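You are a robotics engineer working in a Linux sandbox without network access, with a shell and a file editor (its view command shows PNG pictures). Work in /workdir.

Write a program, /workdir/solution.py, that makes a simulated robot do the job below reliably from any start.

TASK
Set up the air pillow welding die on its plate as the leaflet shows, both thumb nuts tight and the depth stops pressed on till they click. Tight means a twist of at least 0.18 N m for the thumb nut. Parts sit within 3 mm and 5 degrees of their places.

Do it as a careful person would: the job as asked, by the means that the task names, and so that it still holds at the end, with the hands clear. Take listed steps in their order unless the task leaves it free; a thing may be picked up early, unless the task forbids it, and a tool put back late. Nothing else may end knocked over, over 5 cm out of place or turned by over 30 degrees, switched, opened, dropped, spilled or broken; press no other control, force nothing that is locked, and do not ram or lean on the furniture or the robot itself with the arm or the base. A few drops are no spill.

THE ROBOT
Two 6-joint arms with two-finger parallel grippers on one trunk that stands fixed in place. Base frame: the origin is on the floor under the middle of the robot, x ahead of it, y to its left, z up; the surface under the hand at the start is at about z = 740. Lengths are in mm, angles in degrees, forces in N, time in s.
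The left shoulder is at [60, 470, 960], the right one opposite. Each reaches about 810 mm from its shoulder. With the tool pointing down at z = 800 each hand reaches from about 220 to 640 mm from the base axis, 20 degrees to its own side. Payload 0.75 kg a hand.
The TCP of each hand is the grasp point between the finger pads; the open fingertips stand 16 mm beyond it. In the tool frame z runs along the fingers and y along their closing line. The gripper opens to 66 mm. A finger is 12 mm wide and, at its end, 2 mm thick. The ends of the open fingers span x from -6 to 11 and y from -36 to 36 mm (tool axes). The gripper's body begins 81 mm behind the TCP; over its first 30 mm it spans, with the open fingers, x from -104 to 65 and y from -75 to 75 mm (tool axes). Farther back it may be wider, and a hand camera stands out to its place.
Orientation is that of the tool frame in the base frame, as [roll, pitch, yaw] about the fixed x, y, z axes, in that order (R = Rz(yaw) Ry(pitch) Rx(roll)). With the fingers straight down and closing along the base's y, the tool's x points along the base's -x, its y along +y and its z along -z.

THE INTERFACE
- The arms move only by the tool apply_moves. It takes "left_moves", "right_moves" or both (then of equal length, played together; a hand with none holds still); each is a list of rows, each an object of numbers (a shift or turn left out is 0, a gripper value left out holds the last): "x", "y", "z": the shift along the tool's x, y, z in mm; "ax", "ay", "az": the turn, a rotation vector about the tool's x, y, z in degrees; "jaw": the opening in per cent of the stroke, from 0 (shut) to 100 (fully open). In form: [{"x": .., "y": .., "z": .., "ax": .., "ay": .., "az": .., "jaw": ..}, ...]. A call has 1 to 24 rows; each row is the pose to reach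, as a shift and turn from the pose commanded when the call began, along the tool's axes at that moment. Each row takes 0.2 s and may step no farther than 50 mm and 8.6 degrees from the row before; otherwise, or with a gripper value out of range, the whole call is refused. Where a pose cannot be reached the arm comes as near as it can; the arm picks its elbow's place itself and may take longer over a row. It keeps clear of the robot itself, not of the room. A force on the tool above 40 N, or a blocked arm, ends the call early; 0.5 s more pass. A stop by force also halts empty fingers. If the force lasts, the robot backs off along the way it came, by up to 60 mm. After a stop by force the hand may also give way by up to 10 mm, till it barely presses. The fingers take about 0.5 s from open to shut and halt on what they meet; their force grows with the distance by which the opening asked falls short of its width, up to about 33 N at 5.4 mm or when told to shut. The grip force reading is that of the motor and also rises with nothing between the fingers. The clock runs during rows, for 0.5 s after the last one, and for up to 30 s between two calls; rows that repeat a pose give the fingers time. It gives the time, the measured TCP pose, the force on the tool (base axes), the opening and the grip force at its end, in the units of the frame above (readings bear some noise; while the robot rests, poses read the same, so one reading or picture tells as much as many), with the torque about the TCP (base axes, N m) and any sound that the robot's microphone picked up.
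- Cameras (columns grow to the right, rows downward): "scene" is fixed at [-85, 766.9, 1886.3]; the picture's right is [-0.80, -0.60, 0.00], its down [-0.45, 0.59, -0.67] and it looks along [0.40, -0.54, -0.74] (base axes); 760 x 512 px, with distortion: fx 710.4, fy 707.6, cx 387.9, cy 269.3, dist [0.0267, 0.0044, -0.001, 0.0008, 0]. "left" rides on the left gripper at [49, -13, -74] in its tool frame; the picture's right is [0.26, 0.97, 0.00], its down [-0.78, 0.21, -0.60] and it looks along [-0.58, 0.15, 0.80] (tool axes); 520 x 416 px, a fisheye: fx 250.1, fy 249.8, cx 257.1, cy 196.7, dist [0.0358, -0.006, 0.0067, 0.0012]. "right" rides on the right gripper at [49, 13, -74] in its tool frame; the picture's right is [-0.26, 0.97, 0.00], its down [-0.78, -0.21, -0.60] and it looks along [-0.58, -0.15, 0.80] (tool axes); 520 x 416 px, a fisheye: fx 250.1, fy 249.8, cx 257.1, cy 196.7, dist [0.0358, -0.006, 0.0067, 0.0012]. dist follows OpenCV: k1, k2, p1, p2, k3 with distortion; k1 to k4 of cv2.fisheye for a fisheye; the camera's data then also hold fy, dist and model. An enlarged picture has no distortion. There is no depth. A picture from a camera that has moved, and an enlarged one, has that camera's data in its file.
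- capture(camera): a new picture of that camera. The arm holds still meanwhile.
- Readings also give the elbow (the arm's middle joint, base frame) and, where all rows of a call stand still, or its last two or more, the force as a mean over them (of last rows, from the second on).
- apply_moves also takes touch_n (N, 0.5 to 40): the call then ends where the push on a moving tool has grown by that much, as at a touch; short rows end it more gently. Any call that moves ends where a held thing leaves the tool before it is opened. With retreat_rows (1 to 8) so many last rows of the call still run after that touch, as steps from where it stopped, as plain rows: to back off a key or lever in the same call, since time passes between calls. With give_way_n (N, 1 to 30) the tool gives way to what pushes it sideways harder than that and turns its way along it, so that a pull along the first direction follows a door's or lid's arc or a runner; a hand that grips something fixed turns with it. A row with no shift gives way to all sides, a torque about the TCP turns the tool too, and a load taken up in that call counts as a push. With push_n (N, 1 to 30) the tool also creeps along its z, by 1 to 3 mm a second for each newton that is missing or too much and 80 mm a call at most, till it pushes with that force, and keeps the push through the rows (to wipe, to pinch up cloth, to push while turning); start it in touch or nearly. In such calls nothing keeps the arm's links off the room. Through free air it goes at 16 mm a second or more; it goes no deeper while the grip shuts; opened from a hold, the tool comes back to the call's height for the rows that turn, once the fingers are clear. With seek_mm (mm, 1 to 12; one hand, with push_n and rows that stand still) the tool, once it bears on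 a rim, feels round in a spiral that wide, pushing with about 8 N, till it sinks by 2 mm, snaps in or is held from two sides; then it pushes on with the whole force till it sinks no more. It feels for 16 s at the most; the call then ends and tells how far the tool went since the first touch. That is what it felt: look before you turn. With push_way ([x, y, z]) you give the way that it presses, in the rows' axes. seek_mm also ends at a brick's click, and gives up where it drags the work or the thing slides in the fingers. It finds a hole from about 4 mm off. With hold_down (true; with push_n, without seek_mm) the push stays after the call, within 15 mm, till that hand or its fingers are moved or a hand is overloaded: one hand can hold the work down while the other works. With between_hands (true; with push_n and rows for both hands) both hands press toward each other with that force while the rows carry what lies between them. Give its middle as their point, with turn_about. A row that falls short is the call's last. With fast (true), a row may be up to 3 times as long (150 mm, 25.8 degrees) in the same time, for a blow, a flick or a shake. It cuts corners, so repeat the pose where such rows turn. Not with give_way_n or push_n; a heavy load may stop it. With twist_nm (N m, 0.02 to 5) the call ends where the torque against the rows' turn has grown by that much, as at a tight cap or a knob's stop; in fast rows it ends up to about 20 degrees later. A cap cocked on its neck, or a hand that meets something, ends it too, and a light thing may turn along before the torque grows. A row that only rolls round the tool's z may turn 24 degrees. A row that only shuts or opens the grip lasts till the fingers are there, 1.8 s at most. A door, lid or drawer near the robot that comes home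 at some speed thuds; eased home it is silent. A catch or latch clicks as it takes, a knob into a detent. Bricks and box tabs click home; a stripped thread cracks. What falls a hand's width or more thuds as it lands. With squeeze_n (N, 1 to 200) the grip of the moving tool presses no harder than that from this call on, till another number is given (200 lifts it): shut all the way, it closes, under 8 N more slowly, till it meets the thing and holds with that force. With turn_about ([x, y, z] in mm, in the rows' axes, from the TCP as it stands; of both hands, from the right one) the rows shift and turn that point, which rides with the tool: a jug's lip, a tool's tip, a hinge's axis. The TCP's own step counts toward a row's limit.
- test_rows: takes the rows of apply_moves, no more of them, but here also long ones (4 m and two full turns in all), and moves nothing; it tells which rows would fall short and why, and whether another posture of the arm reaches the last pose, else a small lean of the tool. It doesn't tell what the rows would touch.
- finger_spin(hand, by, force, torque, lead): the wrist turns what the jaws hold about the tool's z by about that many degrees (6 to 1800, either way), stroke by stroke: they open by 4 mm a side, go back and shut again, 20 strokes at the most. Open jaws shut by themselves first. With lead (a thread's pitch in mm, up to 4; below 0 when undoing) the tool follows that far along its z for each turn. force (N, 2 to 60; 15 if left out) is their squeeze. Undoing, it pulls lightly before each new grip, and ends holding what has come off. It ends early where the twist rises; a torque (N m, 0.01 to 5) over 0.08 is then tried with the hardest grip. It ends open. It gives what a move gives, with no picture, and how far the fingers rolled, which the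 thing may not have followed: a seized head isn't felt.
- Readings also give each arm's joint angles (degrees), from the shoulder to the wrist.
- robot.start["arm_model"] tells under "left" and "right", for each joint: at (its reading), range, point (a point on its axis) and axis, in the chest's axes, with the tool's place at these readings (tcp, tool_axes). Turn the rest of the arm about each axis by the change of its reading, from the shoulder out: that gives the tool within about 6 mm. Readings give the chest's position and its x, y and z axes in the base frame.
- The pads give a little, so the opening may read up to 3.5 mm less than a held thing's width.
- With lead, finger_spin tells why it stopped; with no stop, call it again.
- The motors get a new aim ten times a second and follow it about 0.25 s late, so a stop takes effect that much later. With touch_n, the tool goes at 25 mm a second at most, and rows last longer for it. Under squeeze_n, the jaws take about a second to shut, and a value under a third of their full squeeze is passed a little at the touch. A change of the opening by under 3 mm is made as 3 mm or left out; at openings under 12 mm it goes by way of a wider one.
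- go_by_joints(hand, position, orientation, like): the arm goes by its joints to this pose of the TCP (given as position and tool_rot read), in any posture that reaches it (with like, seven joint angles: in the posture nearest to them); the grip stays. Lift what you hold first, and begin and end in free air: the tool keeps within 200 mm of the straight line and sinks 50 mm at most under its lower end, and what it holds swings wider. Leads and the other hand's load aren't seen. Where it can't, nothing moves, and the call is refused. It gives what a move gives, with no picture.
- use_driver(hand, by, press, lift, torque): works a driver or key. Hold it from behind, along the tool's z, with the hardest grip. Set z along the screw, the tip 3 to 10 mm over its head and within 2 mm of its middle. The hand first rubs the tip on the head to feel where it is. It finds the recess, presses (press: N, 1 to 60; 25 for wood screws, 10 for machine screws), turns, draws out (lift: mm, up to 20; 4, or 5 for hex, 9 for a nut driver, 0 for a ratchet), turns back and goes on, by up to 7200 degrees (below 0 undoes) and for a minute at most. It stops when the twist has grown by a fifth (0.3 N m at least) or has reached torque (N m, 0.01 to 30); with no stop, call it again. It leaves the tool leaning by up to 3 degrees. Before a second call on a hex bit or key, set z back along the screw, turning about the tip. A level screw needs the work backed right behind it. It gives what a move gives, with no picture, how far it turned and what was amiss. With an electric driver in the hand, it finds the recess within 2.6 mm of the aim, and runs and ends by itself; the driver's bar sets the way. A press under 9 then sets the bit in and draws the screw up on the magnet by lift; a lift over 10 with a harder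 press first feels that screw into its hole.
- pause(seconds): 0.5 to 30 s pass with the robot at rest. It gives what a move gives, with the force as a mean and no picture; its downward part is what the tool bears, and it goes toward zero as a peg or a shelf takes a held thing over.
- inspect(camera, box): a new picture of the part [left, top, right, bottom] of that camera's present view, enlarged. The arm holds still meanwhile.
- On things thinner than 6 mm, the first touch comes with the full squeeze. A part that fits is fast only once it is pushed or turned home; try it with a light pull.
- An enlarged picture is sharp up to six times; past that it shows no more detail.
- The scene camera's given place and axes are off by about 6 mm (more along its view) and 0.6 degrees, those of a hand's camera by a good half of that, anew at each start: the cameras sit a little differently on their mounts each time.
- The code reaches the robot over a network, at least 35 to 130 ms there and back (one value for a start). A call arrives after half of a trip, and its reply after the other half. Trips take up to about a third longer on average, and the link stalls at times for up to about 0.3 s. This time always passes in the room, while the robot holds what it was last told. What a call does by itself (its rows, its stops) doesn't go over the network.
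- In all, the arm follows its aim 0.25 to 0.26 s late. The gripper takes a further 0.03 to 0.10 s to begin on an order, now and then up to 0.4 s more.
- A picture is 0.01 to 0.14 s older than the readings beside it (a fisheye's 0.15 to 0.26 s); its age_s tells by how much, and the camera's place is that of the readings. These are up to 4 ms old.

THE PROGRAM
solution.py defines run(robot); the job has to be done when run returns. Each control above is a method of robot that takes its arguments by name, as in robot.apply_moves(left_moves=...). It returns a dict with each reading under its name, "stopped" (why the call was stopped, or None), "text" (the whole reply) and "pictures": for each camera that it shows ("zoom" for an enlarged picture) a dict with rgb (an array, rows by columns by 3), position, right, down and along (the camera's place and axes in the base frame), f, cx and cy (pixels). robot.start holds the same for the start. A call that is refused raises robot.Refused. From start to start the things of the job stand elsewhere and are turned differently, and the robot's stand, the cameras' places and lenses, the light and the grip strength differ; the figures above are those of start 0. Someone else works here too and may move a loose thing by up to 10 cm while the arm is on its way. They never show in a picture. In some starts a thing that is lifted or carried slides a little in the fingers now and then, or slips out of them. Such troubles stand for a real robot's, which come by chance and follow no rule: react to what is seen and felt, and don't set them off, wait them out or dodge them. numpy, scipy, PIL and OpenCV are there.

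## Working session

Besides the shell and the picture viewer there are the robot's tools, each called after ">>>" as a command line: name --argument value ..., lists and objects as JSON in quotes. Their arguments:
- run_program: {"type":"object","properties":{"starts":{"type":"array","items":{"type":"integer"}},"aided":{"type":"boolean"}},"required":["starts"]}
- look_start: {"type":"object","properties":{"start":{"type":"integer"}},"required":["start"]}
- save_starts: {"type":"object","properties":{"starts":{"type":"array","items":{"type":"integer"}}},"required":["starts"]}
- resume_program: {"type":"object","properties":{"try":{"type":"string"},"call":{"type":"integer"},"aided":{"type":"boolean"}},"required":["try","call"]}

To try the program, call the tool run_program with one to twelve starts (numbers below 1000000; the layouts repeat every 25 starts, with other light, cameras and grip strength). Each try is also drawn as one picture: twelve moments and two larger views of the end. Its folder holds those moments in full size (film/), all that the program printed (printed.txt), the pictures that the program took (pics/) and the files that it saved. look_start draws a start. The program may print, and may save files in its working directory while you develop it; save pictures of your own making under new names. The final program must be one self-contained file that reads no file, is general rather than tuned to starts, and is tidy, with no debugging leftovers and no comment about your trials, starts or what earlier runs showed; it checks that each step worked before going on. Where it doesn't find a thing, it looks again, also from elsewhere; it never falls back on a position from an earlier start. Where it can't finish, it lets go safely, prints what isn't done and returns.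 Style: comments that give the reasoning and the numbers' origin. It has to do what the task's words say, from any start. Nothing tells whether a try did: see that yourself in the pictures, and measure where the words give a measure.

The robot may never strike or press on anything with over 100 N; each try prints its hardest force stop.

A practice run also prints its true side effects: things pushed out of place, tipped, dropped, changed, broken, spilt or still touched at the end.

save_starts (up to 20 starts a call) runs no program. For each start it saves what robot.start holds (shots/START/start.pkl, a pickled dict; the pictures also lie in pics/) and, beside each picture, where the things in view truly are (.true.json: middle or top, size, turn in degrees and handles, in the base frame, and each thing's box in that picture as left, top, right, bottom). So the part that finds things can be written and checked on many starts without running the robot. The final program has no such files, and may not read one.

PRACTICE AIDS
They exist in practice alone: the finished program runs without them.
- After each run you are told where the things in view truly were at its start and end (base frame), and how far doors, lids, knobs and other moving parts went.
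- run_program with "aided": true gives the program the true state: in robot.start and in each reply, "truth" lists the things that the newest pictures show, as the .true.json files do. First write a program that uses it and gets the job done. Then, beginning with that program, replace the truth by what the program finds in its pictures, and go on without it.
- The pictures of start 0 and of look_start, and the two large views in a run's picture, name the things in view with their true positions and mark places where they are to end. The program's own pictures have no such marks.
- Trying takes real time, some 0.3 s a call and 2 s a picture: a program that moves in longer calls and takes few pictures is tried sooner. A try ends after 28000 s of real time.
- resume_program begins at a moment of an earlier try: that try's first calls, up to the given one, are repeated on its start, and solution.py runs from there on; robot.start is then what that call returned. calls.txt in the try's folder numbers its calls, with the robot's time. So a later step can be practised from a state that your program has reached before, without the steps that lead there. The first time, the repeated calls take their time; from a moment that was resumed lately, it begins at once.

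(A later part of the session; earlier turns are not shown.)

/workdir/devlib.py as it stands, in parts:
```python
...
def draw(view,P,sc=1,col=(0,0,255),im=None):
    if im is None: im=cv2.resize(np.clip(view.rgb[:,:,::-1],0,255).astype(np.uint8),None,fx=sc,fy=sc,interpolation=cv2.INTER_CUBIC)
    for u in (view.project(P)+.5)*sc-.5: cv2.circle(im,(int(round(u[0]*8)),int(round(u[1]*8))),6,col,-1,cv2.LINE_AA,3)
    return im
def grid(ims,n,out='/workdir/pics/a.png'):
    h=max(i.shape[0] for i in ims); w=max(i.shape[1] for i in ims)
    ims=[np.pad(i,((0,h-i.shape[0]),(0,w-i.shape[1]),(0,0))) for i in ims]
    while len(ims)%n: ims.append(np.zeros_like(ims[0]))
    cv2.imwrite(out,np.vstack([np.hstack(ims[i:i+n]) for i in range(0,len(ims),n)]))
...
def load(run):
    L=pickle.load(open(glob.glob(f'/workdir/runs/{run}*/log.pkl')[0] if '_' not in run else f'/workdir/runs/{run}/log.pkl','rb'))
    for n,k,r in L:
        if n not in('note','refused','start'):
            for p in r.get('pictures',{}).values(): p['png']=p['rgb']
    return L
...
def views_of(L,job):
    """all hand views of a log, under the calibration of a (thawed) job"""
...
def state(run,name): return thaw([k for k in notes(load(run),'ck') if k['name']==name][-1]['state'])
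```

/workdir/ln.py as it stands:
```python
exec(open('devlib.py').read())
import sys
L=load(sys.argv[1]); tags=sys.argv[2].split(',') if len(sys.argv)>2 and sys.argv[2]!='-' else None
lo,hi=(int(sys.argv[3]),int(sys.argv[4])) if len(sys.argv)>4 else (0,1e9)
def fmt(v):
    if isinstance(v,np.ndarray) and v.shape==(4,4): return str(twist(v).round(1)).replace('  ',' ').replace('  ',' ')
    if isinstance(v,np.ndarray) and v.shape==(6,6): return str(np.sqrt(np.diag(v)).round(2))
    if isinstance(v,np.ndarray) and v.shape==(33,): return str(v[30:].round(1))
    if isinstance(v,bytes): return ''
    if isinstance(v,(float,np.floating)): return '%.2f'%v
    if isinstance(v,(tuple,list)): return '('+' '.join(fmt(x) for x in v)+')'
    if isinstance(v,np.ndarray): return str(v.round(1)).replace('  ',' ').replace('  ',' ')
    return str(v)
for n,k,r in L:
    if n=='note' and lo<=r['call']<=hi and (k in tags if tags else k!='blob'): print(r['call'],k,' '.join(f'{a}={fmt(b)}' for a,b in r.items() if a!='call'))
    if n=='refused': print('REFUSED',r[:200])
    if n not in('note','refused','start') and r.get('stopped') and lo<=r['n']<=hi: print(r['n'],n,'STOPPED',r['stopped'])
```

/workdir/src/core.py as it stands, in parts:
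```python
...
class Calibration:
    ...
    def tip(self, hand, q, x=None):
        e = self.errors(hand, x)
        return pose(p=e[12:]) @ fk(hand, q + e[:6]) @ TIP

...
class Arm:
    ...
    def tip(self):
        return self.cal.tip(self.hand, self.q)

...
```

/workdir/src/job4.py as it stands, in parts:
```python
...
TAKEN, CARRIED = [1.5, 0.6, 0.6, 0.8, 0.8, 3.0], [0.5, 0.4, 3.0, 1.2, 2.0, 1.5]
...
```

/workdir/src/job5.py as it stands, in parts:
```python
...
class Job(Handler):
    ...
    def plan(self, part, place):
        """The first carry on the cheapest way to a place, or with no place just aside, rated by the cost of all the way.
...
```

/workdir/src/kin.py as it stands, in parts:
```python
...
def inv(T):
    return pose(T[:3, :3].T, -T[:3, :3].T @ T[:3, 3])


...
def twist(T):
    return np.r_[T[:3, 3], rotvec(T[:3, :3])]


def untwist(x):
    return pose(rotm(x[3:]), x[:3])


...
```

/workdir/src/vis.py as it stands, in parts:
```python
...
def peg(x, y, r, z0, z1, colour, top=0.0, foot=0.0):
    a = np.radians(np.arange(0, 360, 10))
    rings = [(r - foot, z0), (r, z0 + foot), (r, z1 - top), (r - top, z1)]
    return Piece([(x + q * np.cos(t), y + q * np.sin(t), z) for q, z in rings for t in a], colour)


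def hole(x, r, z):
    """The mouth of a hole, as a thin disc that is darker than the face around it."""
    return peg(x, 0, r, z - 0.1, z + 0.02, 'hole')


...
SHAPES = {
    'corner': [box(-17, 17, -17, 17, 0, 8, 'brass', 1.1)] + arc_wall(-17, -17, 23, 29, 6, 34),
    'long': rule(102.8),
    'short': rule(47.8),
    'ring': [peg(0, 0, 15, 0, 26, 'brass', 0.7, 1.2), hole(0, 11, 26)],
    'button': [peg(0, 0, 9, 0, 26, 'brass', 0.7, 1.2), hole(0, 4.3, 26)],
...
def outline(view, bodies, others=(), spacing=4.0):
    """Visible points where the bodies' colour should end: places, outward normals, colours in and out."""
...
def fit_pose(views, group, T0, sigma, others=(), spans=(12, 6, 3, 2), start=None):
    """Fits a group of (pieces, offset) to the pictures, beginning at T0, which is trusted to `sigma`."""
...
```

```bash
cd /workdir && python ln.py 032_start7 plan,grasp,shut,load,lower,seat,trouble,close,spot 900 1412 | grep -v "REFUSED" | cut -c1-230 | head -70
```

```text
902 seat kind=nut error=[0. 0. 0. 0. 0. 0.] share=0.00 count=0
902 trouble text=a nut does not sit in its place
963 spot kind=nut T0=[ 728.7 281.8 740.2 0.  0. -173.5] T=[ 727.6 281.9 740.1 0.  0. -174. ] share=0.82 count=51
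963 spot kind=stop T0=[ 602.2 378.4 739.8 0. -0. -178.4] T=[ 601.5 377.5 739.7 0. -0. -177.5] share=0.80 count=35
963 spot kind=stop T0=[ 684. -267.1 740.6 0.  0. -179.1] T=[ 683.2 -267. 740.8 -0.  0. -179.7] share=0.89 count=40
972 close colour=red at=[323. 23. 758.] looks=3 found=(nut 0.81 68) T=[322.6 20. 754.6 0.5 -0.7 92.4]
972 plan kind=nut cost=5.44 hand=left tilt=38 skew=0 T=[ 727.6 281.9 740.1 0.  0. -174. ] end=[359.3 54.2 768. 0. 0. 50.4]
976 spot kind=nut T0=[727.6 281.9 740.1 0. -0. -14. ] T=[728.2 281.6 740. -0. -0. -14.5] share=0.69 count=35
982 grasp miss=(0.76 -0.65) T=[728.2 281.6 740. -0. -0. -14.5] tip=[728. 280.9 744.9 17.9 140.9 -6.6]
983 shut width=23.90 held=[ 3.1 0.  3.8 -0. -141.8 0.4] tip=[728.9 282.2 745.1 17.9 140.9 -6.1]
985 load kind=nut d=[ 0.8 -0.2 -0.9 -0.2 0.5 0.2] share=0.65 count=131 cov=[0.82 0.19 0.38 0.61 0.6  2.86] width=23.90
995 load kind=nut d=[ 0.2 -0.1 -0.2 -0.3 1.5 0. ] share=0.70 count=142 cov=[0.47 0.16 0.21 0.71 0.89 1.48] width=23.90
996 lower kind=nut p=[ 0.4 0.4 7.4 -0.2 -0.4 0.1] high=0.44 force=(-6.50 15.40 6.10)
1004 seat kind=nut error=[ 0.4 0.1 1.2 -0.6 -1.1 0. ] share=0.65 count=121
1008 seat kind=nut error=[ 0.3 0.9 0.1 0.4 -0.7 -0.4] share=0.72 count=163
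1047 apply_moves STOPPED stopped in row 14 (left hand): the torque grew by the amount asked; the commanded pose is now the measured one
1069 seat kind=nut error=[ 1.2 0.2 -0.6 -0.8 -1.5 0.1] share=0.76 count=166
1069 trouble text=no nut can be got at
1130 spot kind=stop T0=[ 601.5 377.5 739.7 0. -0. -177.5] T=[ 601.6 377.5 739.6 0. -0. -176. ] share=1.00 count=44
1130 spot kind=stop T0=[ 683.2 -267. 740.8 -0.  0. -179.7] T=[ 683.8 -266.7 741.  0. -0. 179.6] share=0.96 count=43
1130 spot kind=nut T0=[322.6 20. 754.6 0.5 -0.7 92.4] T=[323.2 19.9 756.6 -0.4 -1.6 87.6] share=0.94 count=75
1130 plan kind=nut cost=1.86 hand=right tilt=0 skew=0 T=[323.2 19.9 756.6 -0.4 -1.6 87.6] end=[360. -55.7 768. 0. 0. -39.6]
1133 spot kind=nut T0=[323.2 19.9 756.6 -0.4 -1.6 87.6] T=[322.8 19.7 755.7 -0.9 0.1 87.3] share=0.89 count=34
1143 grasp miss=(0.46 -1.10) T=[322.8 19.7 755.7 -0.9 0.1 87.3] tip=[ 323. 19.3 757.6 124. -130.2 1.1]
1144 shut width=24.30 held=[ -0.4 0. 1.9 0.2 180. 0.2] tip=[ 323.1 20.5 757.7 124.3 -130.2 1.1]
1146 load kind=nut d=[-0.3 -0.4 -0.1 0.1 0.2 0.2] share=0.50 count=105 cov=[0.35 0.17 0.54 0.68 0.73 2.76] width=24.30
1154 load kind=nut d=[ 0.3 0. -0.6 0. 0.2 -0.1] share=0.46 count=124 cov=[0.36 0.18 0.74 0.83 1.03 1.46] width=24.30
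1155 lower kind=nut p=[-0.2 -0.7 5. 0.1 -0. 0. ] high=-1.97 force=(-5.80 -7.70 2.00)
1163 seat kind=nut error=[-1.8 -0.1 -3.4 -0.2 -0.6 0. ] share=0.63 count=137
1167 seat kind=nut error=[ 0.8 -1.3 -3. 0.8 0.5 0.2] share=0.49 count=102
1171 seat kind=nut error=[-0.4 -1.9 -3.1 0.8 -0.5 0.3] share=0.57 count=120
1171 trouble text=a nut does not sit in its place
1232 spot kind=stop T0=[ 601.6 377.5 739.6 0. -0. -176. ] T=[ 601.7 377.3 739.5 0. -0. -176.2] share=1.00 count=44
1232 spot kind=stop T0=[ 683.8 -266.7 741.  0. -0. 179.6] T=[ 684.1 -266.5 741.2 -0. -0. 178.9] share=0.98 count=47
1232 trouble text=a nut is not to be found
1292 spot kind=stop T0=[ 601.7 377.3 739.5 0. -0. -176.2] T=[ 601.4 377.3 739.5 0. -0. -176.2] share=0.80 count=35
1292 spot kind=stop T0=[ 684.1 -266.5 741.2 -0. -0. 178.9] T=[ 683.3 -267.3 741.5 0. -0. 178.3] share=0.93 count=42
1292 trouble text=a nut is not to be found
1352 spot kind=stop T0=[ 601.4 377.3 739.5 0. -0. -176.2] T=[ 601.8 377.4 739.5 0. -0.1 -176. ] share=1.00 count=44
1352 spot kind=stop T0=[ 683.3 -267.3 741.5 0. -0. 178.3] T=[ 683.4 -266.9 741.7 0. -0. 178.2] share=1.00 count=45
1352 trouble text=a nut is not to be found
1412 spot kind=stop T0=[ 601.8 377.4 739.5 0. -0.1 -176. ] T=[ 601.8 377.4 739.3 0. -0.1 -175.5] share=1.00 count=44
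1412 spot kind=stop T0=[ 683.4 -266.9 741.7 0. -0. 178.2] T=[ 683.2 -267.1 741.9 0. -0. 178. ] share=1.00 count=45
1412 trouble text=a nut is not to be found
```

```bash
cd /workdir && cat t25.py devlib.py; python ln.py 032_start11 plan,shut,load,trouble,close 780 1111 | grep -v "REFUSED" | cut -c1-230 | head -40
```

```text
exec(open('devlib.py').read())
L=load(sys.argv[1]); want=None if len(sys.argv)<4 else list(map(int,sys.argv[3].split(',')))
ims=[]
for n,k,r in L:
    if n in('capture','inspect') and (r['n'] in want if want else sys.argv[2] in(n,'all')):
        im=np.ascontiguousarray(pic(r)['rgb'][:,:,::-1]); im=cv2.resize(im,None,fx=416/im.shape[0],fy=416/im.shape[0]); cv2.putText(im,str(r['n']),(5,20),0,.6,(0,255,255),2); ims.append(im)
grid(ims[-12:],3)
import sys,json,glob,time
for _f in ['kin','vis','core']+sorted(f.split('/')[-1][:-3] for f in glob.glob('/workdir/src/job*.py'))+['dev']: exec(compile(open(f'/workdir/src/{_f}.py').read(),_f,'exec'))
np.set_printoptions(suppress=True,linewidth=200,precision=2)
def loadpic(p):
    c=json.load(open(p[:-4]+'.json')); c['rgb']=cv2.imread(p)[:,:,::-1]; return c
def draw(view,P,sc=1,col=(0,0,255),im=None):
    if im is None: im=cv2.resize(np.clip(view.rgb[:,:,::-1],0,255).astype(np.uint8),None,fx=sc,fy=sc,interpolation=cv2.INTER_CUBIC)
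    for u in (view.project(P)+.5)*sc-.5: cv2.circle(im,(int(round(u[0]*8)),int(round(u[1]*8))),6,col,-1,cv2.LINE_AA,3)
    return im
def grid(ims,n,out='/workdir/pics/a.png'):
    h=max(i.shape[0] for i in ims); w=max(i.shape[1] for i in ims)
    ims=[np.pad(i,((0,h-i.shape[0]),(0,w-i.shape[1]),(0,0))) for i in ims]
    while len(ims)%n: ims.append(np.zeros_like(ims[0]))
    cv2.imwrite(out,np.vstack([np.hstack(ims[i:i+n]) for i in range(0,len(ims),n)]))
def pics(L,tag=None,hand=None):
    out=[];t=None
    for i,(n,k,r,c) in enumerate(L):
        if n=='mark': t=k; continue
        if 'left_position' in r: last=r
        if n in('capture','inspect') and (tag is None or t==tag) and (hand is None or k['camera']==hand):
            out.append((k['camera'],list(r['pictures'].values())[0],last,i))
    return out
def fingers_at(T,width):
    return [(FINGERS[s],T@pose(p=(3.6,s*width/2,16))) for s in (-1,1)]
def show(fit,k=0,sc=2):
    view,Q,uv,n=fit.seen[k]
    im=cv2.resize(np.clip(view.rgb[:,:,::-1],0,255).astype(np.uint8),None,fx=sc,fy=sc,interpolation=cv2.INTER_CUBIC)
    at=view.project(move(fit.T,Q)); r=((at-uv)*n).sum(1)
    for a,u,e in zip(at,uv,r):
        cv2.circle(im,tuple(np.round(((a+.5)*sc-.5)*8).astype(int)),8,(0,255,255) if abs(e)<0.7 else (0,0,255),-1,cv2.LINE_AA,3)
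    return im
def load(run):
    L=pickle.load(open(glob.glob(f'/workdir/runs/{run}*/log.pkl')[0] if '_' not in run else f'/workdir/runs/{run}/log.pkl','rb'))
    for n,k,r in L:
        if n not in('note','refused','start'):
            for p in r.get('pictures',{}).values(): p['png']=p['rgb']
    return L
def pic(r):
    p=dict(list(r['pictures'].values())[0]); p['rgb']=cv2.imdecode(p['png'],1); return p
def notes(L,tag): return [r for n,k,r in L if n=='note' and k==tag]
def replay_views(L,x=None):
    """all hand views with final calibration"""
    class R: start=L[0][2]
    rig=Rig(R); V=[]; rig.cal.x=x; mats={}
    for i,(n,k,r) in enumerate(L):
        if n in('note','refused'): continue
        if 'left_position' in r: rig.reading=r
        if n in('capture','inspect') and k['camera'] in SIDE:
            h=k['camera']; p=pic(r)
            if n=='capture':
                m=table_colour(p['rgb']); mats[h]=mats[h] if m is None else m
            v=View(p,mat=mats[h]); v.hand=h; v.width=rig.arms[h].width; v.q=rig.arms[h].joints_at(v.given@inv(rig.cal.mount[h])); v.i=i; v.n=r['n']; v.truth=r.get('truth')
            V.append(rig.place(v))
    return rig,V
def views_of(L,job):
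    """all hand views of a log, under the calibration of a (thawed) job"""
    rig=job.rig; V=[]; mats={h:a.mat for h,a in rig.arms.items()}; last=None
    for i,(n,k,r) in enumerate(L):
        if n=='note': last=(k,r)
        if n in('note','refused'): continue
        if 'left_position' in r: rig.reading=r
        if n in('capture','inspect') and k['camera'] in SIDE:
            h=k['camera']; p=pic(r)
            if n=='capture':
                m=table_colour(p['rgb']); mats[h]=mats[h] if m is None else m
            v=View(p,mat=mats[h]); v.hand=h; v.width=rig.arms[h].width; v.q=rig.arms[h].joints_at(v.given@inv(rig.cal.mount[h])); v.n=r['n']; v.truth=r.get('truth'); v.note=last
            V.append(rig.place(v))
    return V
def state(run,name): return thaw([k for k in notes(load(run),'ck') if k['name']==name][-1]['state'])
786 plan kind=bar cost=0.74 hand=right tilt=0 skew=0 T=[ 452.8 -263.4 740.9 -0. -0.1 8.5] end=[360.5 -56. 758. 0. 0. 0.2]
796 shut width=19.10 held=[ -0.7 0. 2.7 0.1 179.8 0.1] tip=[ 452.1 -263. 743.4 -13.2 179.4 0.2]
798 load kind=bar d=[-0. 0.2 0.3 0.5 0.4 -0.1] share=0.96 count=445 cov=[0.14 0.05 0.23 0.49 0.22 0.06] width=19.10
800 apply_moves STOPPED stopped in row 9 (right hand): the held thing left the tool; the commanded pose is now the measured one
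800 trouble text=a bar has slipped out of the fingers
870 close colour=blue at=[ 411.3 -158.3 758. ] looks=3 found=(bar 0.66 265) T=[ 411.6 -158.6 758.8 1.8 0.1 5.1]
870 trouble text=no bar can be got at
931 trouble text=no bar can be got at
991 trouble text=no bar can be got at
1051 trouble text=no bar can be got at
1111 trouble text=no bar can be got at
```

```bash
cd /workdir && python ln.py 032_start7 plan,grasp,shut,load,lined,lower,seat,trouble,close,spot,plate 860 905 | grep -v "REFUSED" | cut -c1-200; python - <<'E'
exec(open('devlib.py').read())
L=load('032_start7')
print([r['n'] for n,k,r in L if n in('capture','inspect') and 860<r['n']<905])
L=load('032_start11')
print([r['n'] for n,k,r in L if n in('capture','inspect') and 860<r['n']<875])
for n,k,r in L:
    if n not in('note','refused','start') and 797<=r['n']<=803: print(r['n'],n,r.get('time_s'),r.get('right_position'),r.get('right_width'),r.get('heard'))
E
```

```text
860 plate share=0.91 count=181 x=[359.6  -0.7   0.4]
860 seat kind=bar error=[-0.2 -0.3 0.4 0.5 0. 0. ] share=0.96 count=383
860 plan kind=nut cost=1.15 hand=right tilt=8 skew=0 T=[ 623. -281.5 740.4 -0.  0. 175.7] end=[359.3 54.3 768. 0. 0. 60.4]
863 spot kind=nut T0=[ 623. -281.5 740.4 -0. -0. 25.7] T=[ 622.9 -281.9 740.5 -0. -0. 24.4] share=0.94 count=44
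873 grasp miss=(0.94 -0.55) T=[ 622.9 -281.9 740.5 -0. -0. 24.4] tip=[ 622.3 -281.2 743.5 -37.2 168.3 2.6]
874 shut width=24.30 held=[ 0.2 0.  3.  0.7 -172.2 -0.1] tip=[ 622. -282. 743.2 -36.5 168.4 2.4]
876 load kind=nut d=[ 3.2 -0.6 -2.3 0.2 -0.7 0. ] share=0.75 count=181 cov=[0.33 0.15 0.45 0.62 0.59 2.68] width=24.30
880 plate share=0.96 count=130 x=[359.6  -0.8   0.4]
884 plate share=0.83 count=161 x=[359.6  -0.8   0.4]
884 load kind=nut d=[-0.1 0. 0.6 -0.1 -1.8 -0. ] share=0.60 count=155 cov=[0.35 0.16 0.55 0.75 0.77 1.45] width=24.30
884 lined d=[-0.5 0.2 2.2 -0.2 -1.7 0.1]
885 lower kind=nut p=[-0.6 0.9 7.2 0.2 0.1 0.2] high=0.23 force=(-6.30 -9.40 3.90)
893 plate share=0.83 count=177 x=[359.6  -0.8   0.4]
893 seat kind=nut error=[0. 0. 0. 0. 0. 0.] share=0.00 count=0
898 plate share=0.93 count=232 x=[359.6  -0.8   0.4]
898 seat kind=nut error=[-0.5 0.8 -0.2 -0.2 -0.1 0. ] share=0.04 count=9
902 plate share=0.94 count=285 x=[359.6  -0.8   0.4]
902 seat kind=nut error=[0. 0. 0. 0. 0. 0.] share=0.00 count=0
902 trouble text=a nut does not sit in its place
[863, 875, 876, 880, 883, 884, 892, 893, 897, 898, 901, 902]
[864, 867, 870, 874]
797 capture None None None None
798 inspect None None None None
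799 apply_moves 881.6 [451.3, -265.2, 813.5] 19.1 None
800 apply_moves 884.4 [398.1, -116.8, 825.4] 0.0 None
801 go_by_joints 886.4 [279.0, -474.2, 974.4] 0.0 None
802 apply_moves 887.4 [278.1, -474.4, 974.2] 0.0 None
803 go_by_joints 889.1 [277.9, -474.5, 974.1] 0.0 None
```

```bash
cd /workdir && python t25.py 032_start7 all 863,875,876,883,884,892,898,902 && cp pics/a.png pics/b.png && python t25.py 032_start11 all 864,867,870
```

```text
(no output)
```

View /workdir/pics/b.png

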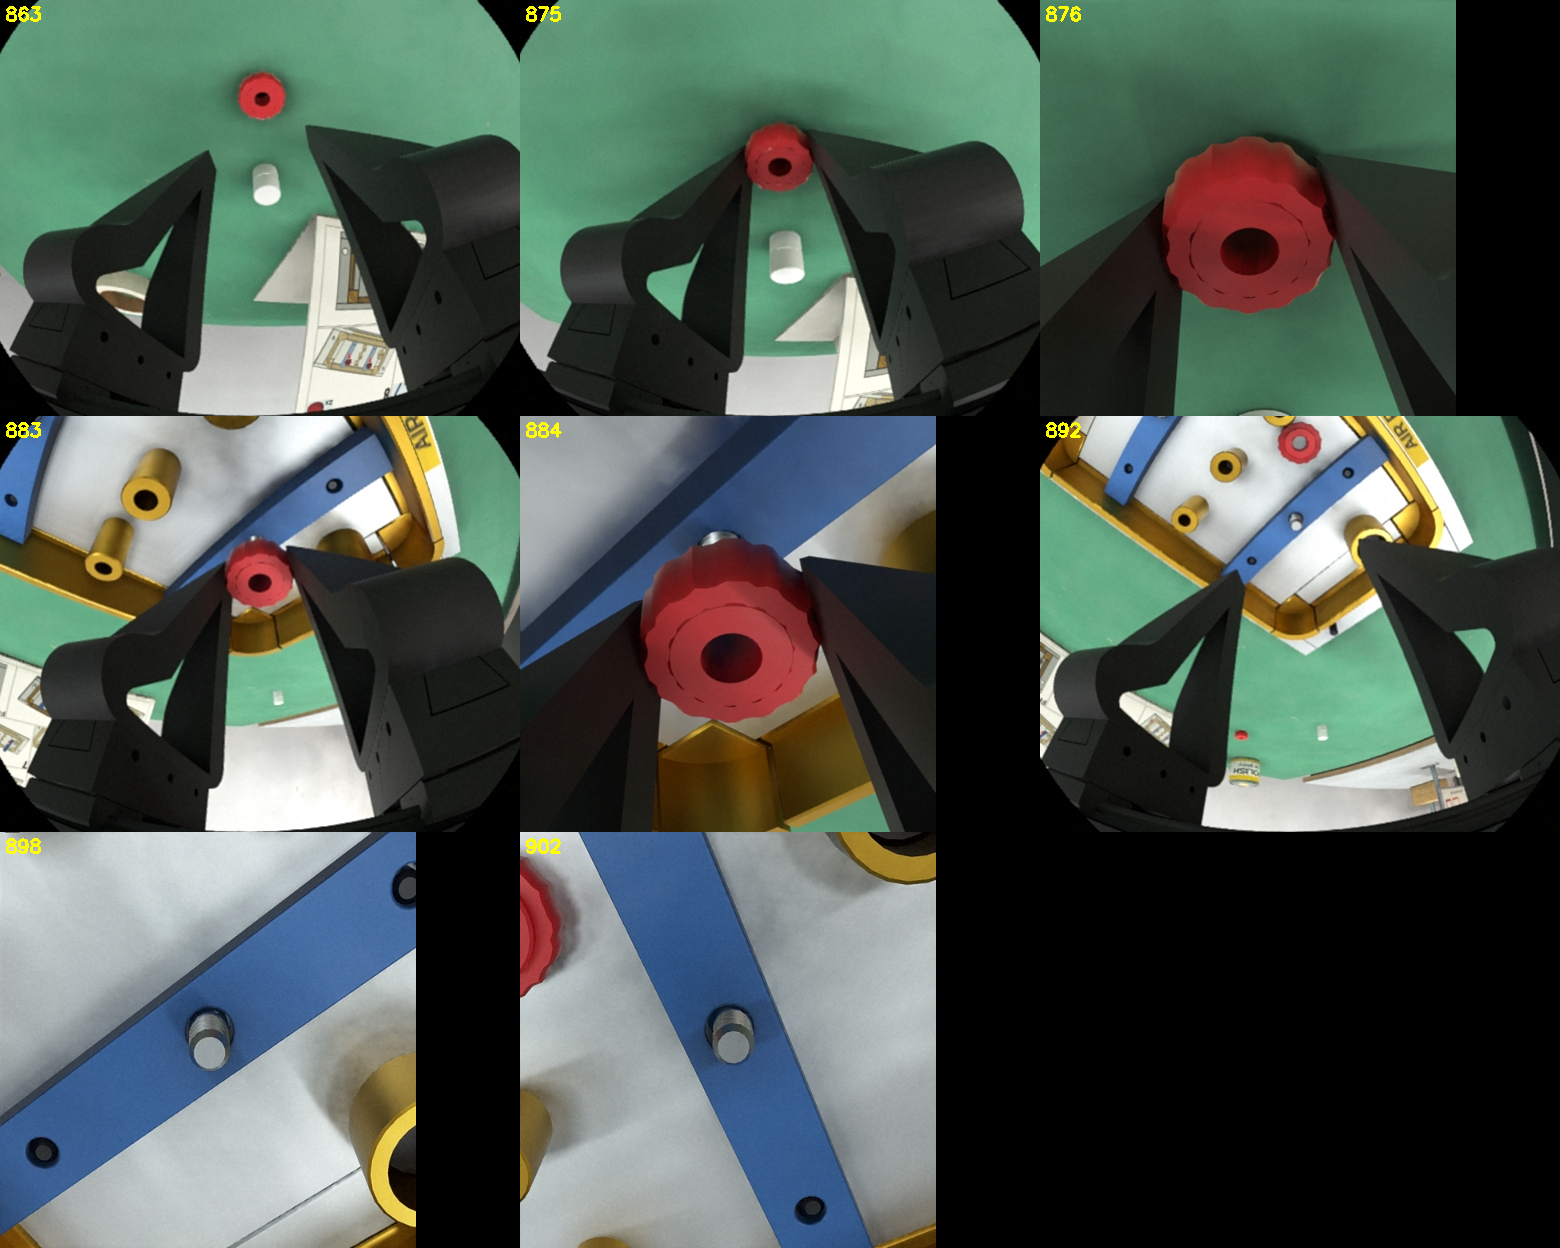

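View /workdir/pics/a.png

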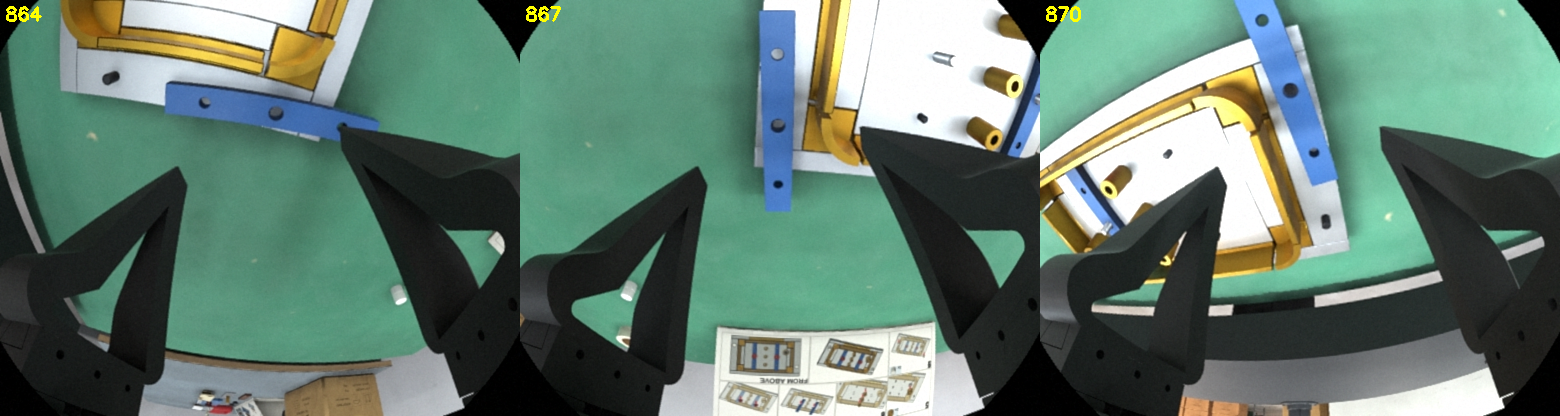

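```bash
cd /workdir && cat > t36.py <<'E'
exec(open('devlib.py').read())
import collections
S=collections.defaultdict(list)
for d in sorted(glob.glob('runs/03[12]_*')):
    L=load(d.split('/')[1]); prev=None
    for n,k,r in L:
        if n=='note' and k=='plan': plan=r
        if n=='note' and k=='shut': prev='shut'
        if n=='note' and k=='load':
            S[r['kind'],prev].append(r['d']); 
            if r['kind']=='nut' and prev=='shut': print(d[5:],plan['hand'],plan['tilt'],r['d'].round(1),round(r['share'],2),r['width'])
            prev='later'
for k in sorted(S): a=np.array(S[k]); print(k,len(a),'mean',a.mean(0),'sd',a.std(0),'max',np.abs(a).max(0))
E
python t36.py
```

```text
031_start3 right 16 [ 1.4 -0.4 -0.2  0.1  0.2  0.1] 0.58 23.9
031_start3 left 38 [ 0.8  0.  -0.4 -0.2  0.2  0.1] 0.71 24.2
031_start6 left 38 [-0.4  0.2 -0.8 -0.2  0.5 -0.1] 0.65 24.4
031_start6 right 44 [ 0.1 -0.  -1.2  0.2  0.7  0.2] 0.68 24.4
031_start7 right 8 [ 0.7 -0.5  0.2 -0.  -0.5  0.1] 0.57 24.3
031_start7 left 38 [ 1.1 -0.1 -0.6 -0.1  0.5 -0. ] 0.71 23.8
031_start8 right 24 [ 0.2 -0.  -1.1  0.2  0.5  0. ] 0.45 24.0
031_start8 left 32 [ 1.4  0.1 -0.4 -0.1  0.5  0. ] 0.71 24.5
031_start9 left -8 [ 0.5  0.7  0.1 -0.3 -0.1  0. ] 0.66 24.0
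031_start9 right -8 [ 0.7  0.3 -0.3 -0.2  0.1  0.1] 0.5 24.3
032_start0 right 24 [ 0.8 -0.3 -0.4 -0.   0.3  0.1] 0.61 24.1
032_start0 left 44 [ 0.3  0.1 -0.7 -0.2  0.3  0. ] 0.66 23.8
032_start10 left 32 [ 1.   0.  -0.6 -0.1  0.5  0.1] 0.66 24.2
032_start10 right 38 [ 2.1 -0.5  0.7  0.1  0.  -0.1] 0.72 23.8
032_start10 left 32 [ 0.7  0.2 -0.6 -0.2  0.5 -0. ] 0.68 24.2
032_start2 left 24 [ 1.5  0.6 -0.2 -0.1  0.4 -0.1] 0.71 24.1
032_start2 right 24 [ 1.3 -0.3 -0.3  0.1  0.4  0.1] 0.64 24.1
032_start3 right 16 [ 0.9 -0.5 -0.3  0.1  0.2  0.3] 0.6 23.9
032_start3 left 38 [ 0.6 -0.  -0.5 -0.2  0.2  0.3] 0.71 24.2
032_start4 left 32 [ 3.6  0.5 -2.6 -0.2  0.5  0.1] 0.7 23.8
032_start4 right 53 [ 1.6 -0.5  0.3  0.2  0.7  0.1] 0.32 24.6
032_start4 right -8 [ 1.1 -0.1  0.1  0.  -0.2 -0.1] 0.56 24.6
032_start6 left 38 [ 1.2  0.4 -0.2 -0.3  0.4 -0. ] 0.7 24.4
032_start6 right 44 [ 0.9 -0.1 -0.8  0.4  0.5  0. ] 0.68 24.1
032_start7 right 8 [ 3.2 -0.6 -2.3  0.2 -0.7  0. ] 0.75 24.3
032_start7 left 38 [ 0.8 -0.2 -0.9 -0.2  0.5  0.2] 0.65 23.9
032_start7 right 0 [-0.3 -0.4 -0.1  0.1  0.2  0.2] 0.5 24.3
('bar', 'later') 26 mean [-0.13  0.09  0.18  0.08  0.29 -0.05] sd [0.18 0.16 0.52 0.22 0.41 0.07] max [0.47 0.43 1.79 0.67 1.99 0.21]
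('bar', 'shut') 26 mean [ 0.11 -0.08  0.07  0.09 -0.1   0.07] sd [0.56 0.25 0.44 0.45 0.31 0.08] max [2.   0.66 1.04 0.86 0.67 0.27]
('button', 'later') 49 mean [-0.05 -0.03  0.12  0.15  0.19  0.01] sd [0.1  0.09 0.52 0.39 0.47 0.03] max [0.28 0.29 2.3  1.46 1.37 0.08]
('button', 'shut') 58 mean [-0.25 -0.01  0.07 -0.12  0.4   0.05] sd [0.62 0.26 0.43 0.25 0.33 0.17] max [2.05 0.6  1.73 0.56 1.27 0.44]
('corner', 'later') 80 mean [ 0.1  -0.   -0.15  0.2  -0.15 -0.01] sd [0.31 0.41 1.   0.58 0.51 0.28] max [1.07 1.2  5.6  1.78 2.35 0.75]
('corner', 'shut') 86 mean [ 0.32  0.39 -0.02 -0.49  0.48 -0.17] sd [0.57 0.43 0.26 0.47 0.34 2.4 ] max [1.86 1.8  0.78 1.88 1.87 5.17]
('long', 'later') 39 mean [ 0.   -0.02  0.03 -0.02  0.48  0.18] sd [0.01 0.27 0.03 0.15 0.69 0.23] max [0.03 0.74 0.07 0.4  1.99 0.82]
('long', 'shut') 40 mean [ 0.    0.18 -0.02  0.18  0.   -0.02] sd [0.14 0.29 0.03 0.19 0.14 0.23] max [0.36 0.74 0.06 0.66 0.33 0.62]
('nut', 'later') 30 mean [ 0.15 -0.01 -0.18 -0.03  0.67  0.  ] sd [0.11 0.07 0.28 0.23 1.13 0.03] max [0.47 0.24 0.97 0.58 2.25 0.07]
('nut', 'shut') 27 mean [ 1.03 -0.05 -0.52 -0.04  0.28  0.06] sd [0.86 0.35 0.69 0.17 0.33 0.11] max [3.57 0.71 2.56 0.36 0.71 0.28]
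('ring', 'later') 16 mean [-0.08 -0.05 -0.08 -0.05 -0.1  -0.  ] sd [0.1  0.05 0.7  0.09 0.13 0.11] max [0.23 0.13 2.34 0.2  0.29 0.24]
('ring', 'shut') 16 mean [-0.12 -0.03  0.21 -0.22  0.47 -0.05] sd [0.52 0.29 0.24 0.21 0.23 0.36] max [0.97 0.66 0.81 0.61 0.81 1.  ]
('short', 'later') 35 mean [ 0.   -0.12  0.   -0.04  0.03 -0.07] sd [0.25 0.35 0.13 0.44 0.67 0.4 ] max [0.87 1.65 0.59 1.06 2.46 1.27]
('short', 'shut') 61 mean [-0.53  0.03  0.01 -0.01  0.17 -0.04] sd [0.97 0.33 0.05 0.15 0.29 0.26] max [3.35 1.11 0.19 0.76 1.19 0.59]
('stop', 'later') 32 mean [ 0.02  0.05  2.74 -0.05  0.71  0.01] sd [0.17 0.18 4.5  0.3  0.91 0.04] max [ 0.45  0.55 13.    0.69  3.32  0.1 ]
('stop', 'shut') 22 mean [-0.39 -0.05  0.21 -0.07  0.3   0.03] sd [0.88 0.38 0.31 0.25 0.23 0.23] max [1.72 0.75 1.25 0.4  0.77 0.46]
```

```bash
cd /workdir && for s in 0 2 3 4 6 10; do python ln.py 032_start$s load,lower,lined | grep -v "REFUSED\|STOPPED" | grep -A1 "kind=stop" | grep -v "^--" | cut -c1-130; done | grep -v lined | head -50
```

```text
1084 load kind=stop d=[-0.4 -0.2 0.1 -0.2 0.4 0.2] share=0.88 count=155 cov=[0.31 0.13 0.54 0.42 0.63 2.71] width=16.60
1092 load kind=stop d=[-0.1 0. -0.2 -0.4 0.9 0. ] share=0.91 count=117 cov=[0.41 0.24 0.8  0.62 1.11 1.47] width=16.60
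1093 lower kind=stop p=[-0.6 1. 6.1 -0. -0.1 -0.2] high=-1.86 force=(-6.50 5.90 0.90)
1124 load kind=stop d=[-0.6 0.1 0.2 -0.1 0. -0.1] share=0.75 count=137 cov=[0.5  0.14 0.48 0.55 0.77 2.76] width=16.50
1133 load kind=stop d=[-0.1 0.1 0.1 0.1 0.3 -0. ] share=0.89 count=119 cov=[0.45 0.24 0.54 0.73 1.66 1.49] width=16.50
1138 lower kind=stop p=[-0.3 0.7 6.8 0.5 -0.1 0.1] high=-1.25 force=(-4.80 -6.90 2.80)
1114 load kind=stop d=[ 0.4 0.7 0.4 -0.2 0.6 0.3] share=0.82 count=155 cov=[0.33 0.14 0.53 0.42 0.65 2.67] width=17.00
1122 load kind=stop d=[-0.1 0. 0. -0.2 0.8 -0. ] share=0.85 count=119 cov=[0.41 0.23 0.77 0.63 1.07 1.46] width=17.00
1125 lower kind=stop p=[-0.1 -0.5 7. -0.2 -0.1 0. ] high=-0.98 force=(-4.90 3.30 2.70)
1156 load kind=stop d=[ 0.7 0. 0.2 0.2 0.5 -0.4] share=0.91 count=159 cov=[0.3  0.12 0.53 0.4  0.61 2.61] width=16.60
1165 load kind=stop d=[-0.1 0. -0. 0.2 0.8 0.1] share=0.92 count=121 cov=[0.4  0.23 0.81 0.61 0.95 1.45] width=16.60
1168 lower kind=stop p=[-0.7 -0.3 6.6 -0.2 0. -0. ] high=-1.38 force=(-4.60 -5.10 2.60)
1028 load kind=stop d=[-1.6 -0.4 0.1 0.2 0.2 0.2] share=0.87 count=162 cov=[0.48 0.12 0.48 0.42 0.74 2.74] width=17.10
1036 load kind=stop d=[-0.2 -0. -0. -0.2 0.4 0. ] share=0.87 count=114 cov=[0.44 0.21 0.54 0.68 1.61 1.48] width=17.10
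1037 lower kind=stop p=[-0.9 0.3 6.1 0.1 0.1 -0. ] high=-1.93 force=(-7.40 7.20 1.90)
1068 load kind=stop d=[-1.1 0. 0.2 -0.3 0.1 -0.3] share=0.80 count=151 cov=[0.6  0.16 0.43 0.53 0.76 2.83] width=17.10
1077 load kind=stop d=[-0.2 0.1 0.1 -0.2 0. -0.1] share=0.89 count=136 cov=[0.45 0.17 0.37 0.64 1.61 1.48] width=17.10
1082 lower kind=stop p=[-0.1 -0.8 6.1 -0.5 -0.2 -0.1] high=-1.87 force=(-4.10 -3.60 2.10)
1259 load kind=stop d=[ 0.6 0.5 0. -0.3 0.3 -0.2] share=0.92 count=159 cov=[0.23 0.13 0.56 0.36 0.52 2.62] width=16.80
1267 load kind=stop d=[ 0.1 0.1 -0.5 -0.1 0.4 0. ] share=0.90 count=102 cov=[0.43 0.28 1.18 0.78 1.46 1.46] width=16.80
1268 lower kind=stop p=[-0.1 0.3 7. -0.3 -0.3 0.1] high=-1.00 force=(-7.00 6.10 2.70)
1303 load kind=stop d=[ 1.5 0.3 0.2 0.4 0.4 -0.1] share=0.93 count=154 cov=[0.23 0.15 0.55 0.42 0.52 2.65] width=16.80
1312 load kind=stop d=[-0. 0. 0.4 -0.1 -0.2 -0. ] share=0.95 count=106 cov=[0.42 0.3  1.13 0.84 1.4  1.46] width=16.80
1315 lower kind=stop p=[-0.7 -0.1 6.5 -0. -0.1 -0.2] high=-1.46 force=(-5.10 -5.40 2.80)
1190 load kind=stop d=[-0.5 -0.1 0.1 -0.3 0.5 -0. ] share=0.97 count=168 cov=[0.22 0.13 0.55 0.34 0.47 2.52] width=16.60
1199 load kind=stop d=[-0.1 -0. 0.1 -0.1 0.4 -0. ] share=0.92 count=108 cov=[0.37 0.29 1.01 0.74 0.84 1.44] width=16.60
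1200 lower kind=stop p=[-0.2 0.7 6.3 0.1 -0.1 0.1] high=-1.65 force=(-6.40 5.90 1.70)
1238 load kind=stop d=[-1.3 0.6 -0.4 -0.3 -0. -0.3] share=0.86 count=146 cov=[0.55 0.13 0.45 0.52 0.76 2.74] width=16.60
1246 load kind=stop d=[ 0. 0.1 -0.2 -0. 0.2 -0. ] share=0.83 count=104 cov=[0.44 0.15 0.44 0.61 1.65 1.47] width=16.60
1251 lower kind=stop p=[-3.4 1.7 11.9 0.3 0.3 0.3] high=3.88 force=(-9.70 -7.80 12.90)
1256 load kind=stop d=[ 0.1 0.1 -0.5 -0.7 0.5 0. ] share=0.43 count=54 cov=[0.46 0.25 0.47 0.93 1.9  1.49] width=16.60
1257 lower kind=stop p=[-0.4 0.5 8.9 0.1 0.1 -0.2] high=0.95 force=(-6.90 -5.30 6.10)
1252 load kind=stop d=[-1.3 -0.3 0.1 0.1 0. 0.2] share=0.93 count=167 cov=[0.55 0.13 0.44 0.42 0.74 2.74] width=16.40
1260 load kind=stop d=[-0.1 -0.1 -0. -0.1 -0.1 0. ] share=0.83 count=101 cov=[0.44 0.15 0.44 0.65 1.63 1.48] width=16.40
1263 lower kind=stop p=[ 0.9 1.6 5.4 0.4 -0.1 0.1] high=-2.63 force=(-7.60 4.80 2.30)
1294 load kind=stop d=[ 1.4 0.2 0.4 0.4 0.5 -0. ] share=0.91 count=150 cov=[0.24 0.15 0.56 0.41 0.57 2.58] width=16.80
1302 load kind=stop d=[-0.3 0. 0.6 0. 0.1 -0.1] share=0.96 count=116 cov=[0.39 0.26 1.04 0.64 1.04 1.45] width=16.80
1305 lower kind=stop p=[-0.1 0. 6.7 -0. -0.1 -0.1] high=-1.29 force=(-4.50 -5.60 3.00)
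```

```bash
cd /workdir && cat > t37.py <<'E'
exec(open('devlib.py').read())
ims=[]; DATA=[]
for run in ['032_start7','032_start4','032_start10','032_start0','032_start2','032_start6','032_start3','031_start9']:
    L=load(run); job=state(run,'p13'); V={v.n:v for v in views_of(L,job)}
    sh=None
    for n,k,r in L:
        if n=='note' and k=='shut': sh=r
        if n=='note' and k=='load':
            if r['kind']=='nut' and sh is not None:
                vs=[V[r['call']-1],V[r['call']]]; T0=vs[0].tip@sh['held']
                DATA.append((run,r['call'],vs,T0,r['d']))
            sh=None
pickle.dump(DATA,open('nutdata.pkl','wb'))
for run,c,vs,T0,d in DATA[:6]:
    v=vs[1]; P,N,i,o=outline(v,[(SHAPES['nut'],T0)],v.fingers,6)
    im=draw(v,P,1.2); P,N,i,o=outline(v,[(SHAPES['nut'],T0@untwist(d))],v.fingers,6); im=draw(v,P,1.2,(0,255,255),im)
    cv2.putText(im,f'{run} {c} {d[:3].round(1)}',(5,20),0,.5,(0,255,255),1); ims.append(im)
grid(ims,3)
E
python t37.py
```

```text
(no output)
```

View /workdir/pics/a.png

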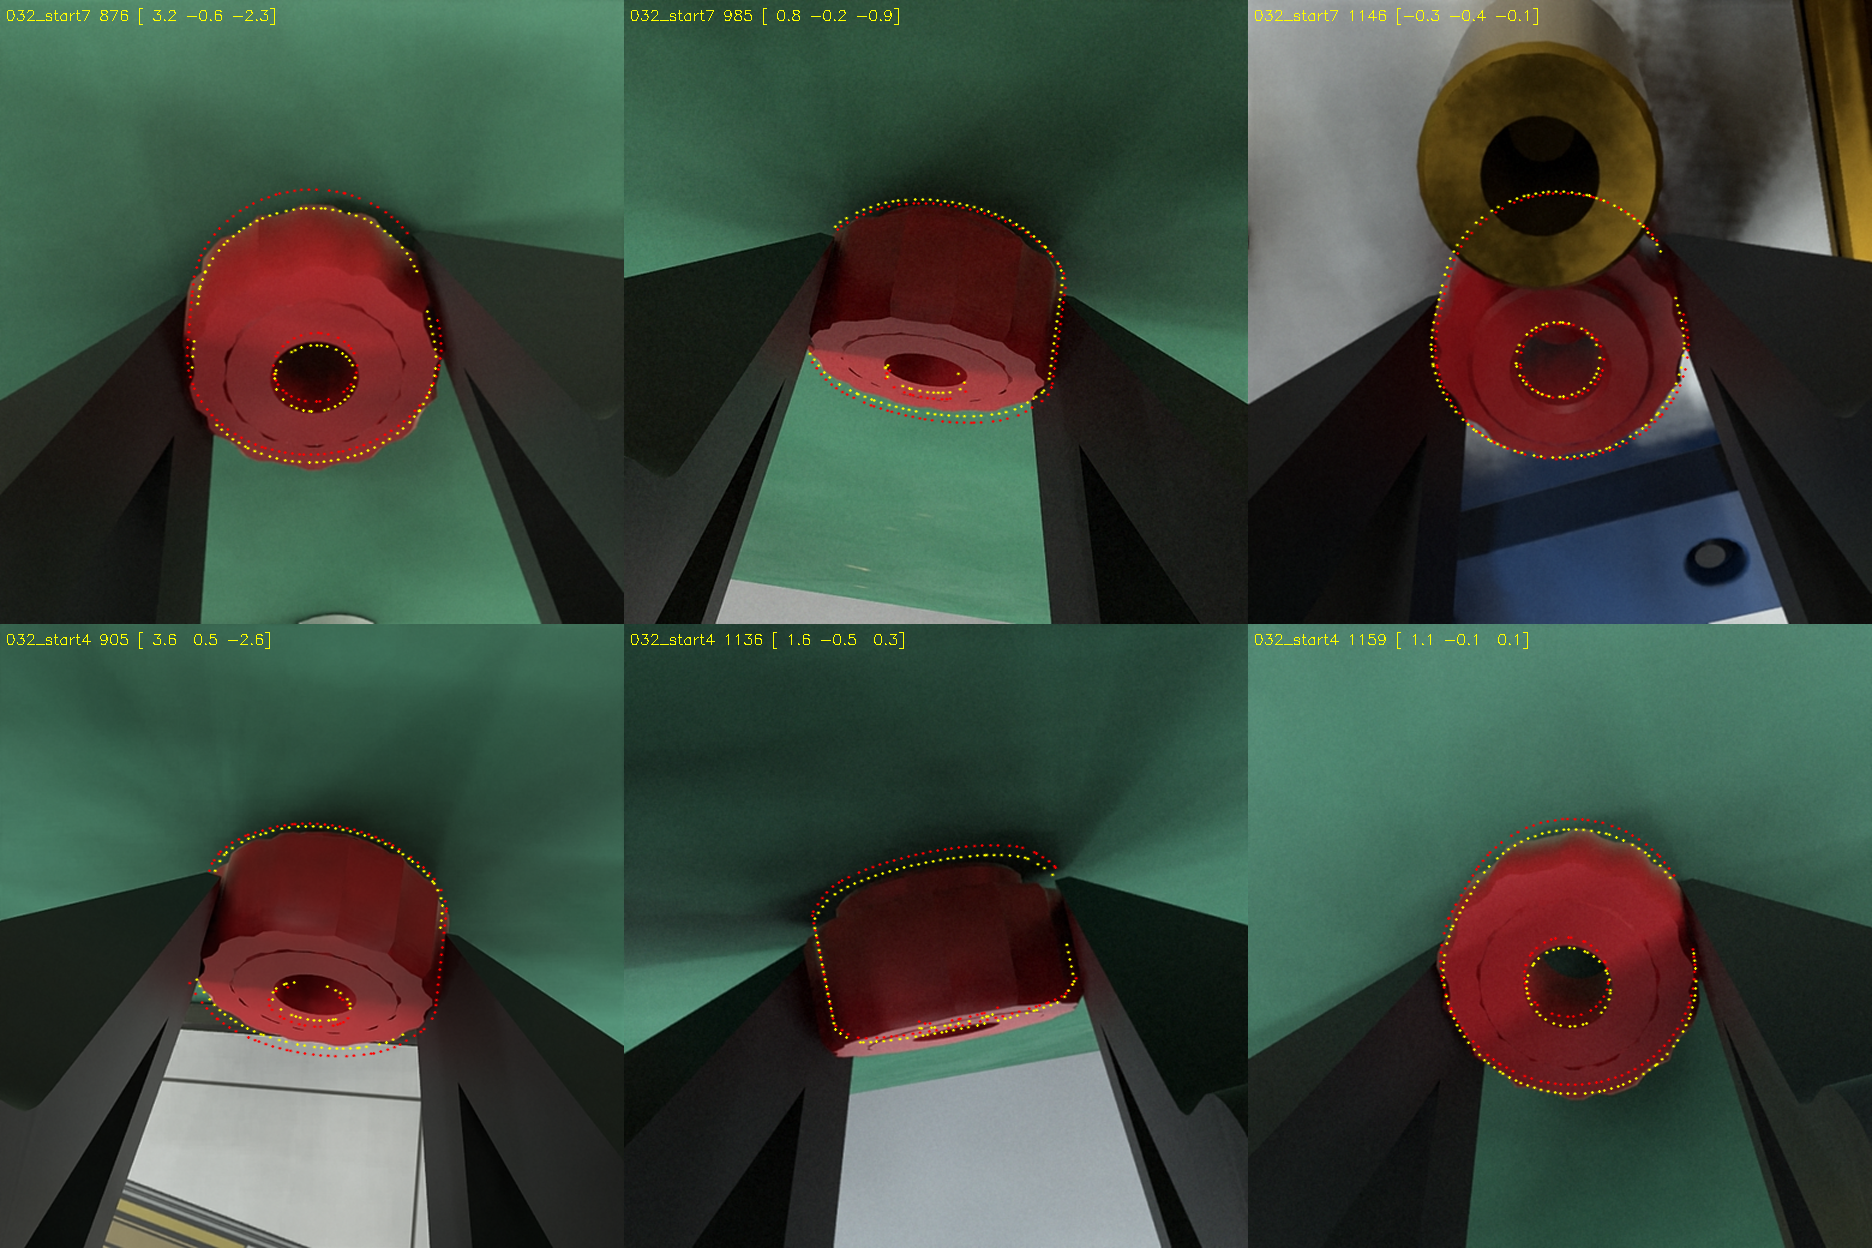

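```bash
cd /workdir && cat > t38.py <<'E'
exec(open('devlib.py').read())
DATA=[d for d in pickle.load(open('nutdata.pkl','rb')) if d[1]!=1146]
def model(rc,hc,R,H,rh): return [peg(0,0,R,hc,H,'red',0.1,0.1),peg(0,0,rc,0,hc+1,'red',0.1,0.1),hole(0,rh,H)]
def ev(p,show=False):
    m=model(*p); D=[];S=[];W=[]
    for run,c,vs,T0,d in DATA:
        f=fit_pose(vs,[(m,np.eye(4))],T0,TAKEN,(),(10,5,3,2)); D.append(twist(inv(T0)@f.T)); S.append(f.share); W.append(f.swell)
    D=np.array(D)
    if show: print(np.c_[D,S,W].round(2))
    return np.mean(S),D.mean(0)[:3],D.std(0)[:3],np.mean(W)
for p in [(9,3,12.6,14,4.2),(9,2,12.6,14,4.2),(9,4,12.6,14,4.2),(10,3,12.6,14,4.2),(8,3,12.6,14,4.2),(9,3,12.3,14,4.2),(9,3,12.9,14,4.2),(9,3,12.6,13.5,4.2),(9,3,12.6,14.5,4.2),(9,3,12.6,14,4.0),(9,3,12.6,14,4.4)]:
    print(p,ev(p))
E
python t38.py
```

```text
(9, 3, 12.6, 14, 4.2) (np.float64(0.6715865918631135), array([-0.21,  0.03, -0.42]), array([0.64, 0.33, 0.48]), np.float64(-0.09862749945305284))
(9, 2, 12.6, 14, 4.2) (np.float64(0.5963390435126188), array([ 0.14, -0.03, -0.47]), array([0.62, 0.33, 0.46]), np.float64(-0.18168074554511074))
(9, 4, 12.6, 14, 4.2) (np.float64(0.6332962377287372), array([-0.51,  0.04, -0.29]), array([0.77, 0.31, 0.48]), np.float64(-0.07517494891480393))
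(10, 3, 12.6, 14, 4.2) (np.float64(0.6231024410893214), array([ 0.1 ,  0.05, -0.44]), array([0.55, 0.32, 0.48]), np.float64(-0.15261715450692334))
(8, 3, 12.6, 14, 4.2) (np.float64(0.6235381084590037), array([-0.46,  0.02, -0.42]), array([0.83, 0.33, 0.47]), np.float64(-0.05493565748540473))
(9, 3, 12.3, 14, 4.2) (np.float64(0.7009800195400289), array([-0.38, -0.01, -0.24]), array([0.69, 0.33, 0.5 ]), np.float64(-0.01950635862322682))
(9, 3, 12.9, 14, 4.2) (np.float64(0.6273532501849091), array([-0.05,  0.03, -0.59]), array([0.63, 0.33, 0.48]), np.float64(-0.18417604174889984))
(9, 3, 12.6, 13.5, 4.2) (np.float64(0.6777694218523208), array([-0.32,  0.01, -0.1 ]), array([0.76, 0.33, 0.42]), np.float64(-0.009968112359640282))
(9, 3, 12.6, 14.5, 4.2) (np.float64(0.6519656823057587), array([-0.27,  0.04, -0.6 ]), array([0.54, 0.3 , 0.63]), np.float64(-0.18362073494096995))
(9, 3, 12.6, 14, 4.0) (np.float64(0.6558628356122698), array([-0.2 ,  0.05, -0.45]), array([0.61, 0.32, 0.49]), np.float64(-0.08850082121406277))
(9, 3, 12.6, 14, 4.4) (np.float64(0.719980512230745), array([-0.24,  0.02, -0.36]), array([0.68, 0.34, 0.48]), np.float64(-0.12139486122832865))
```

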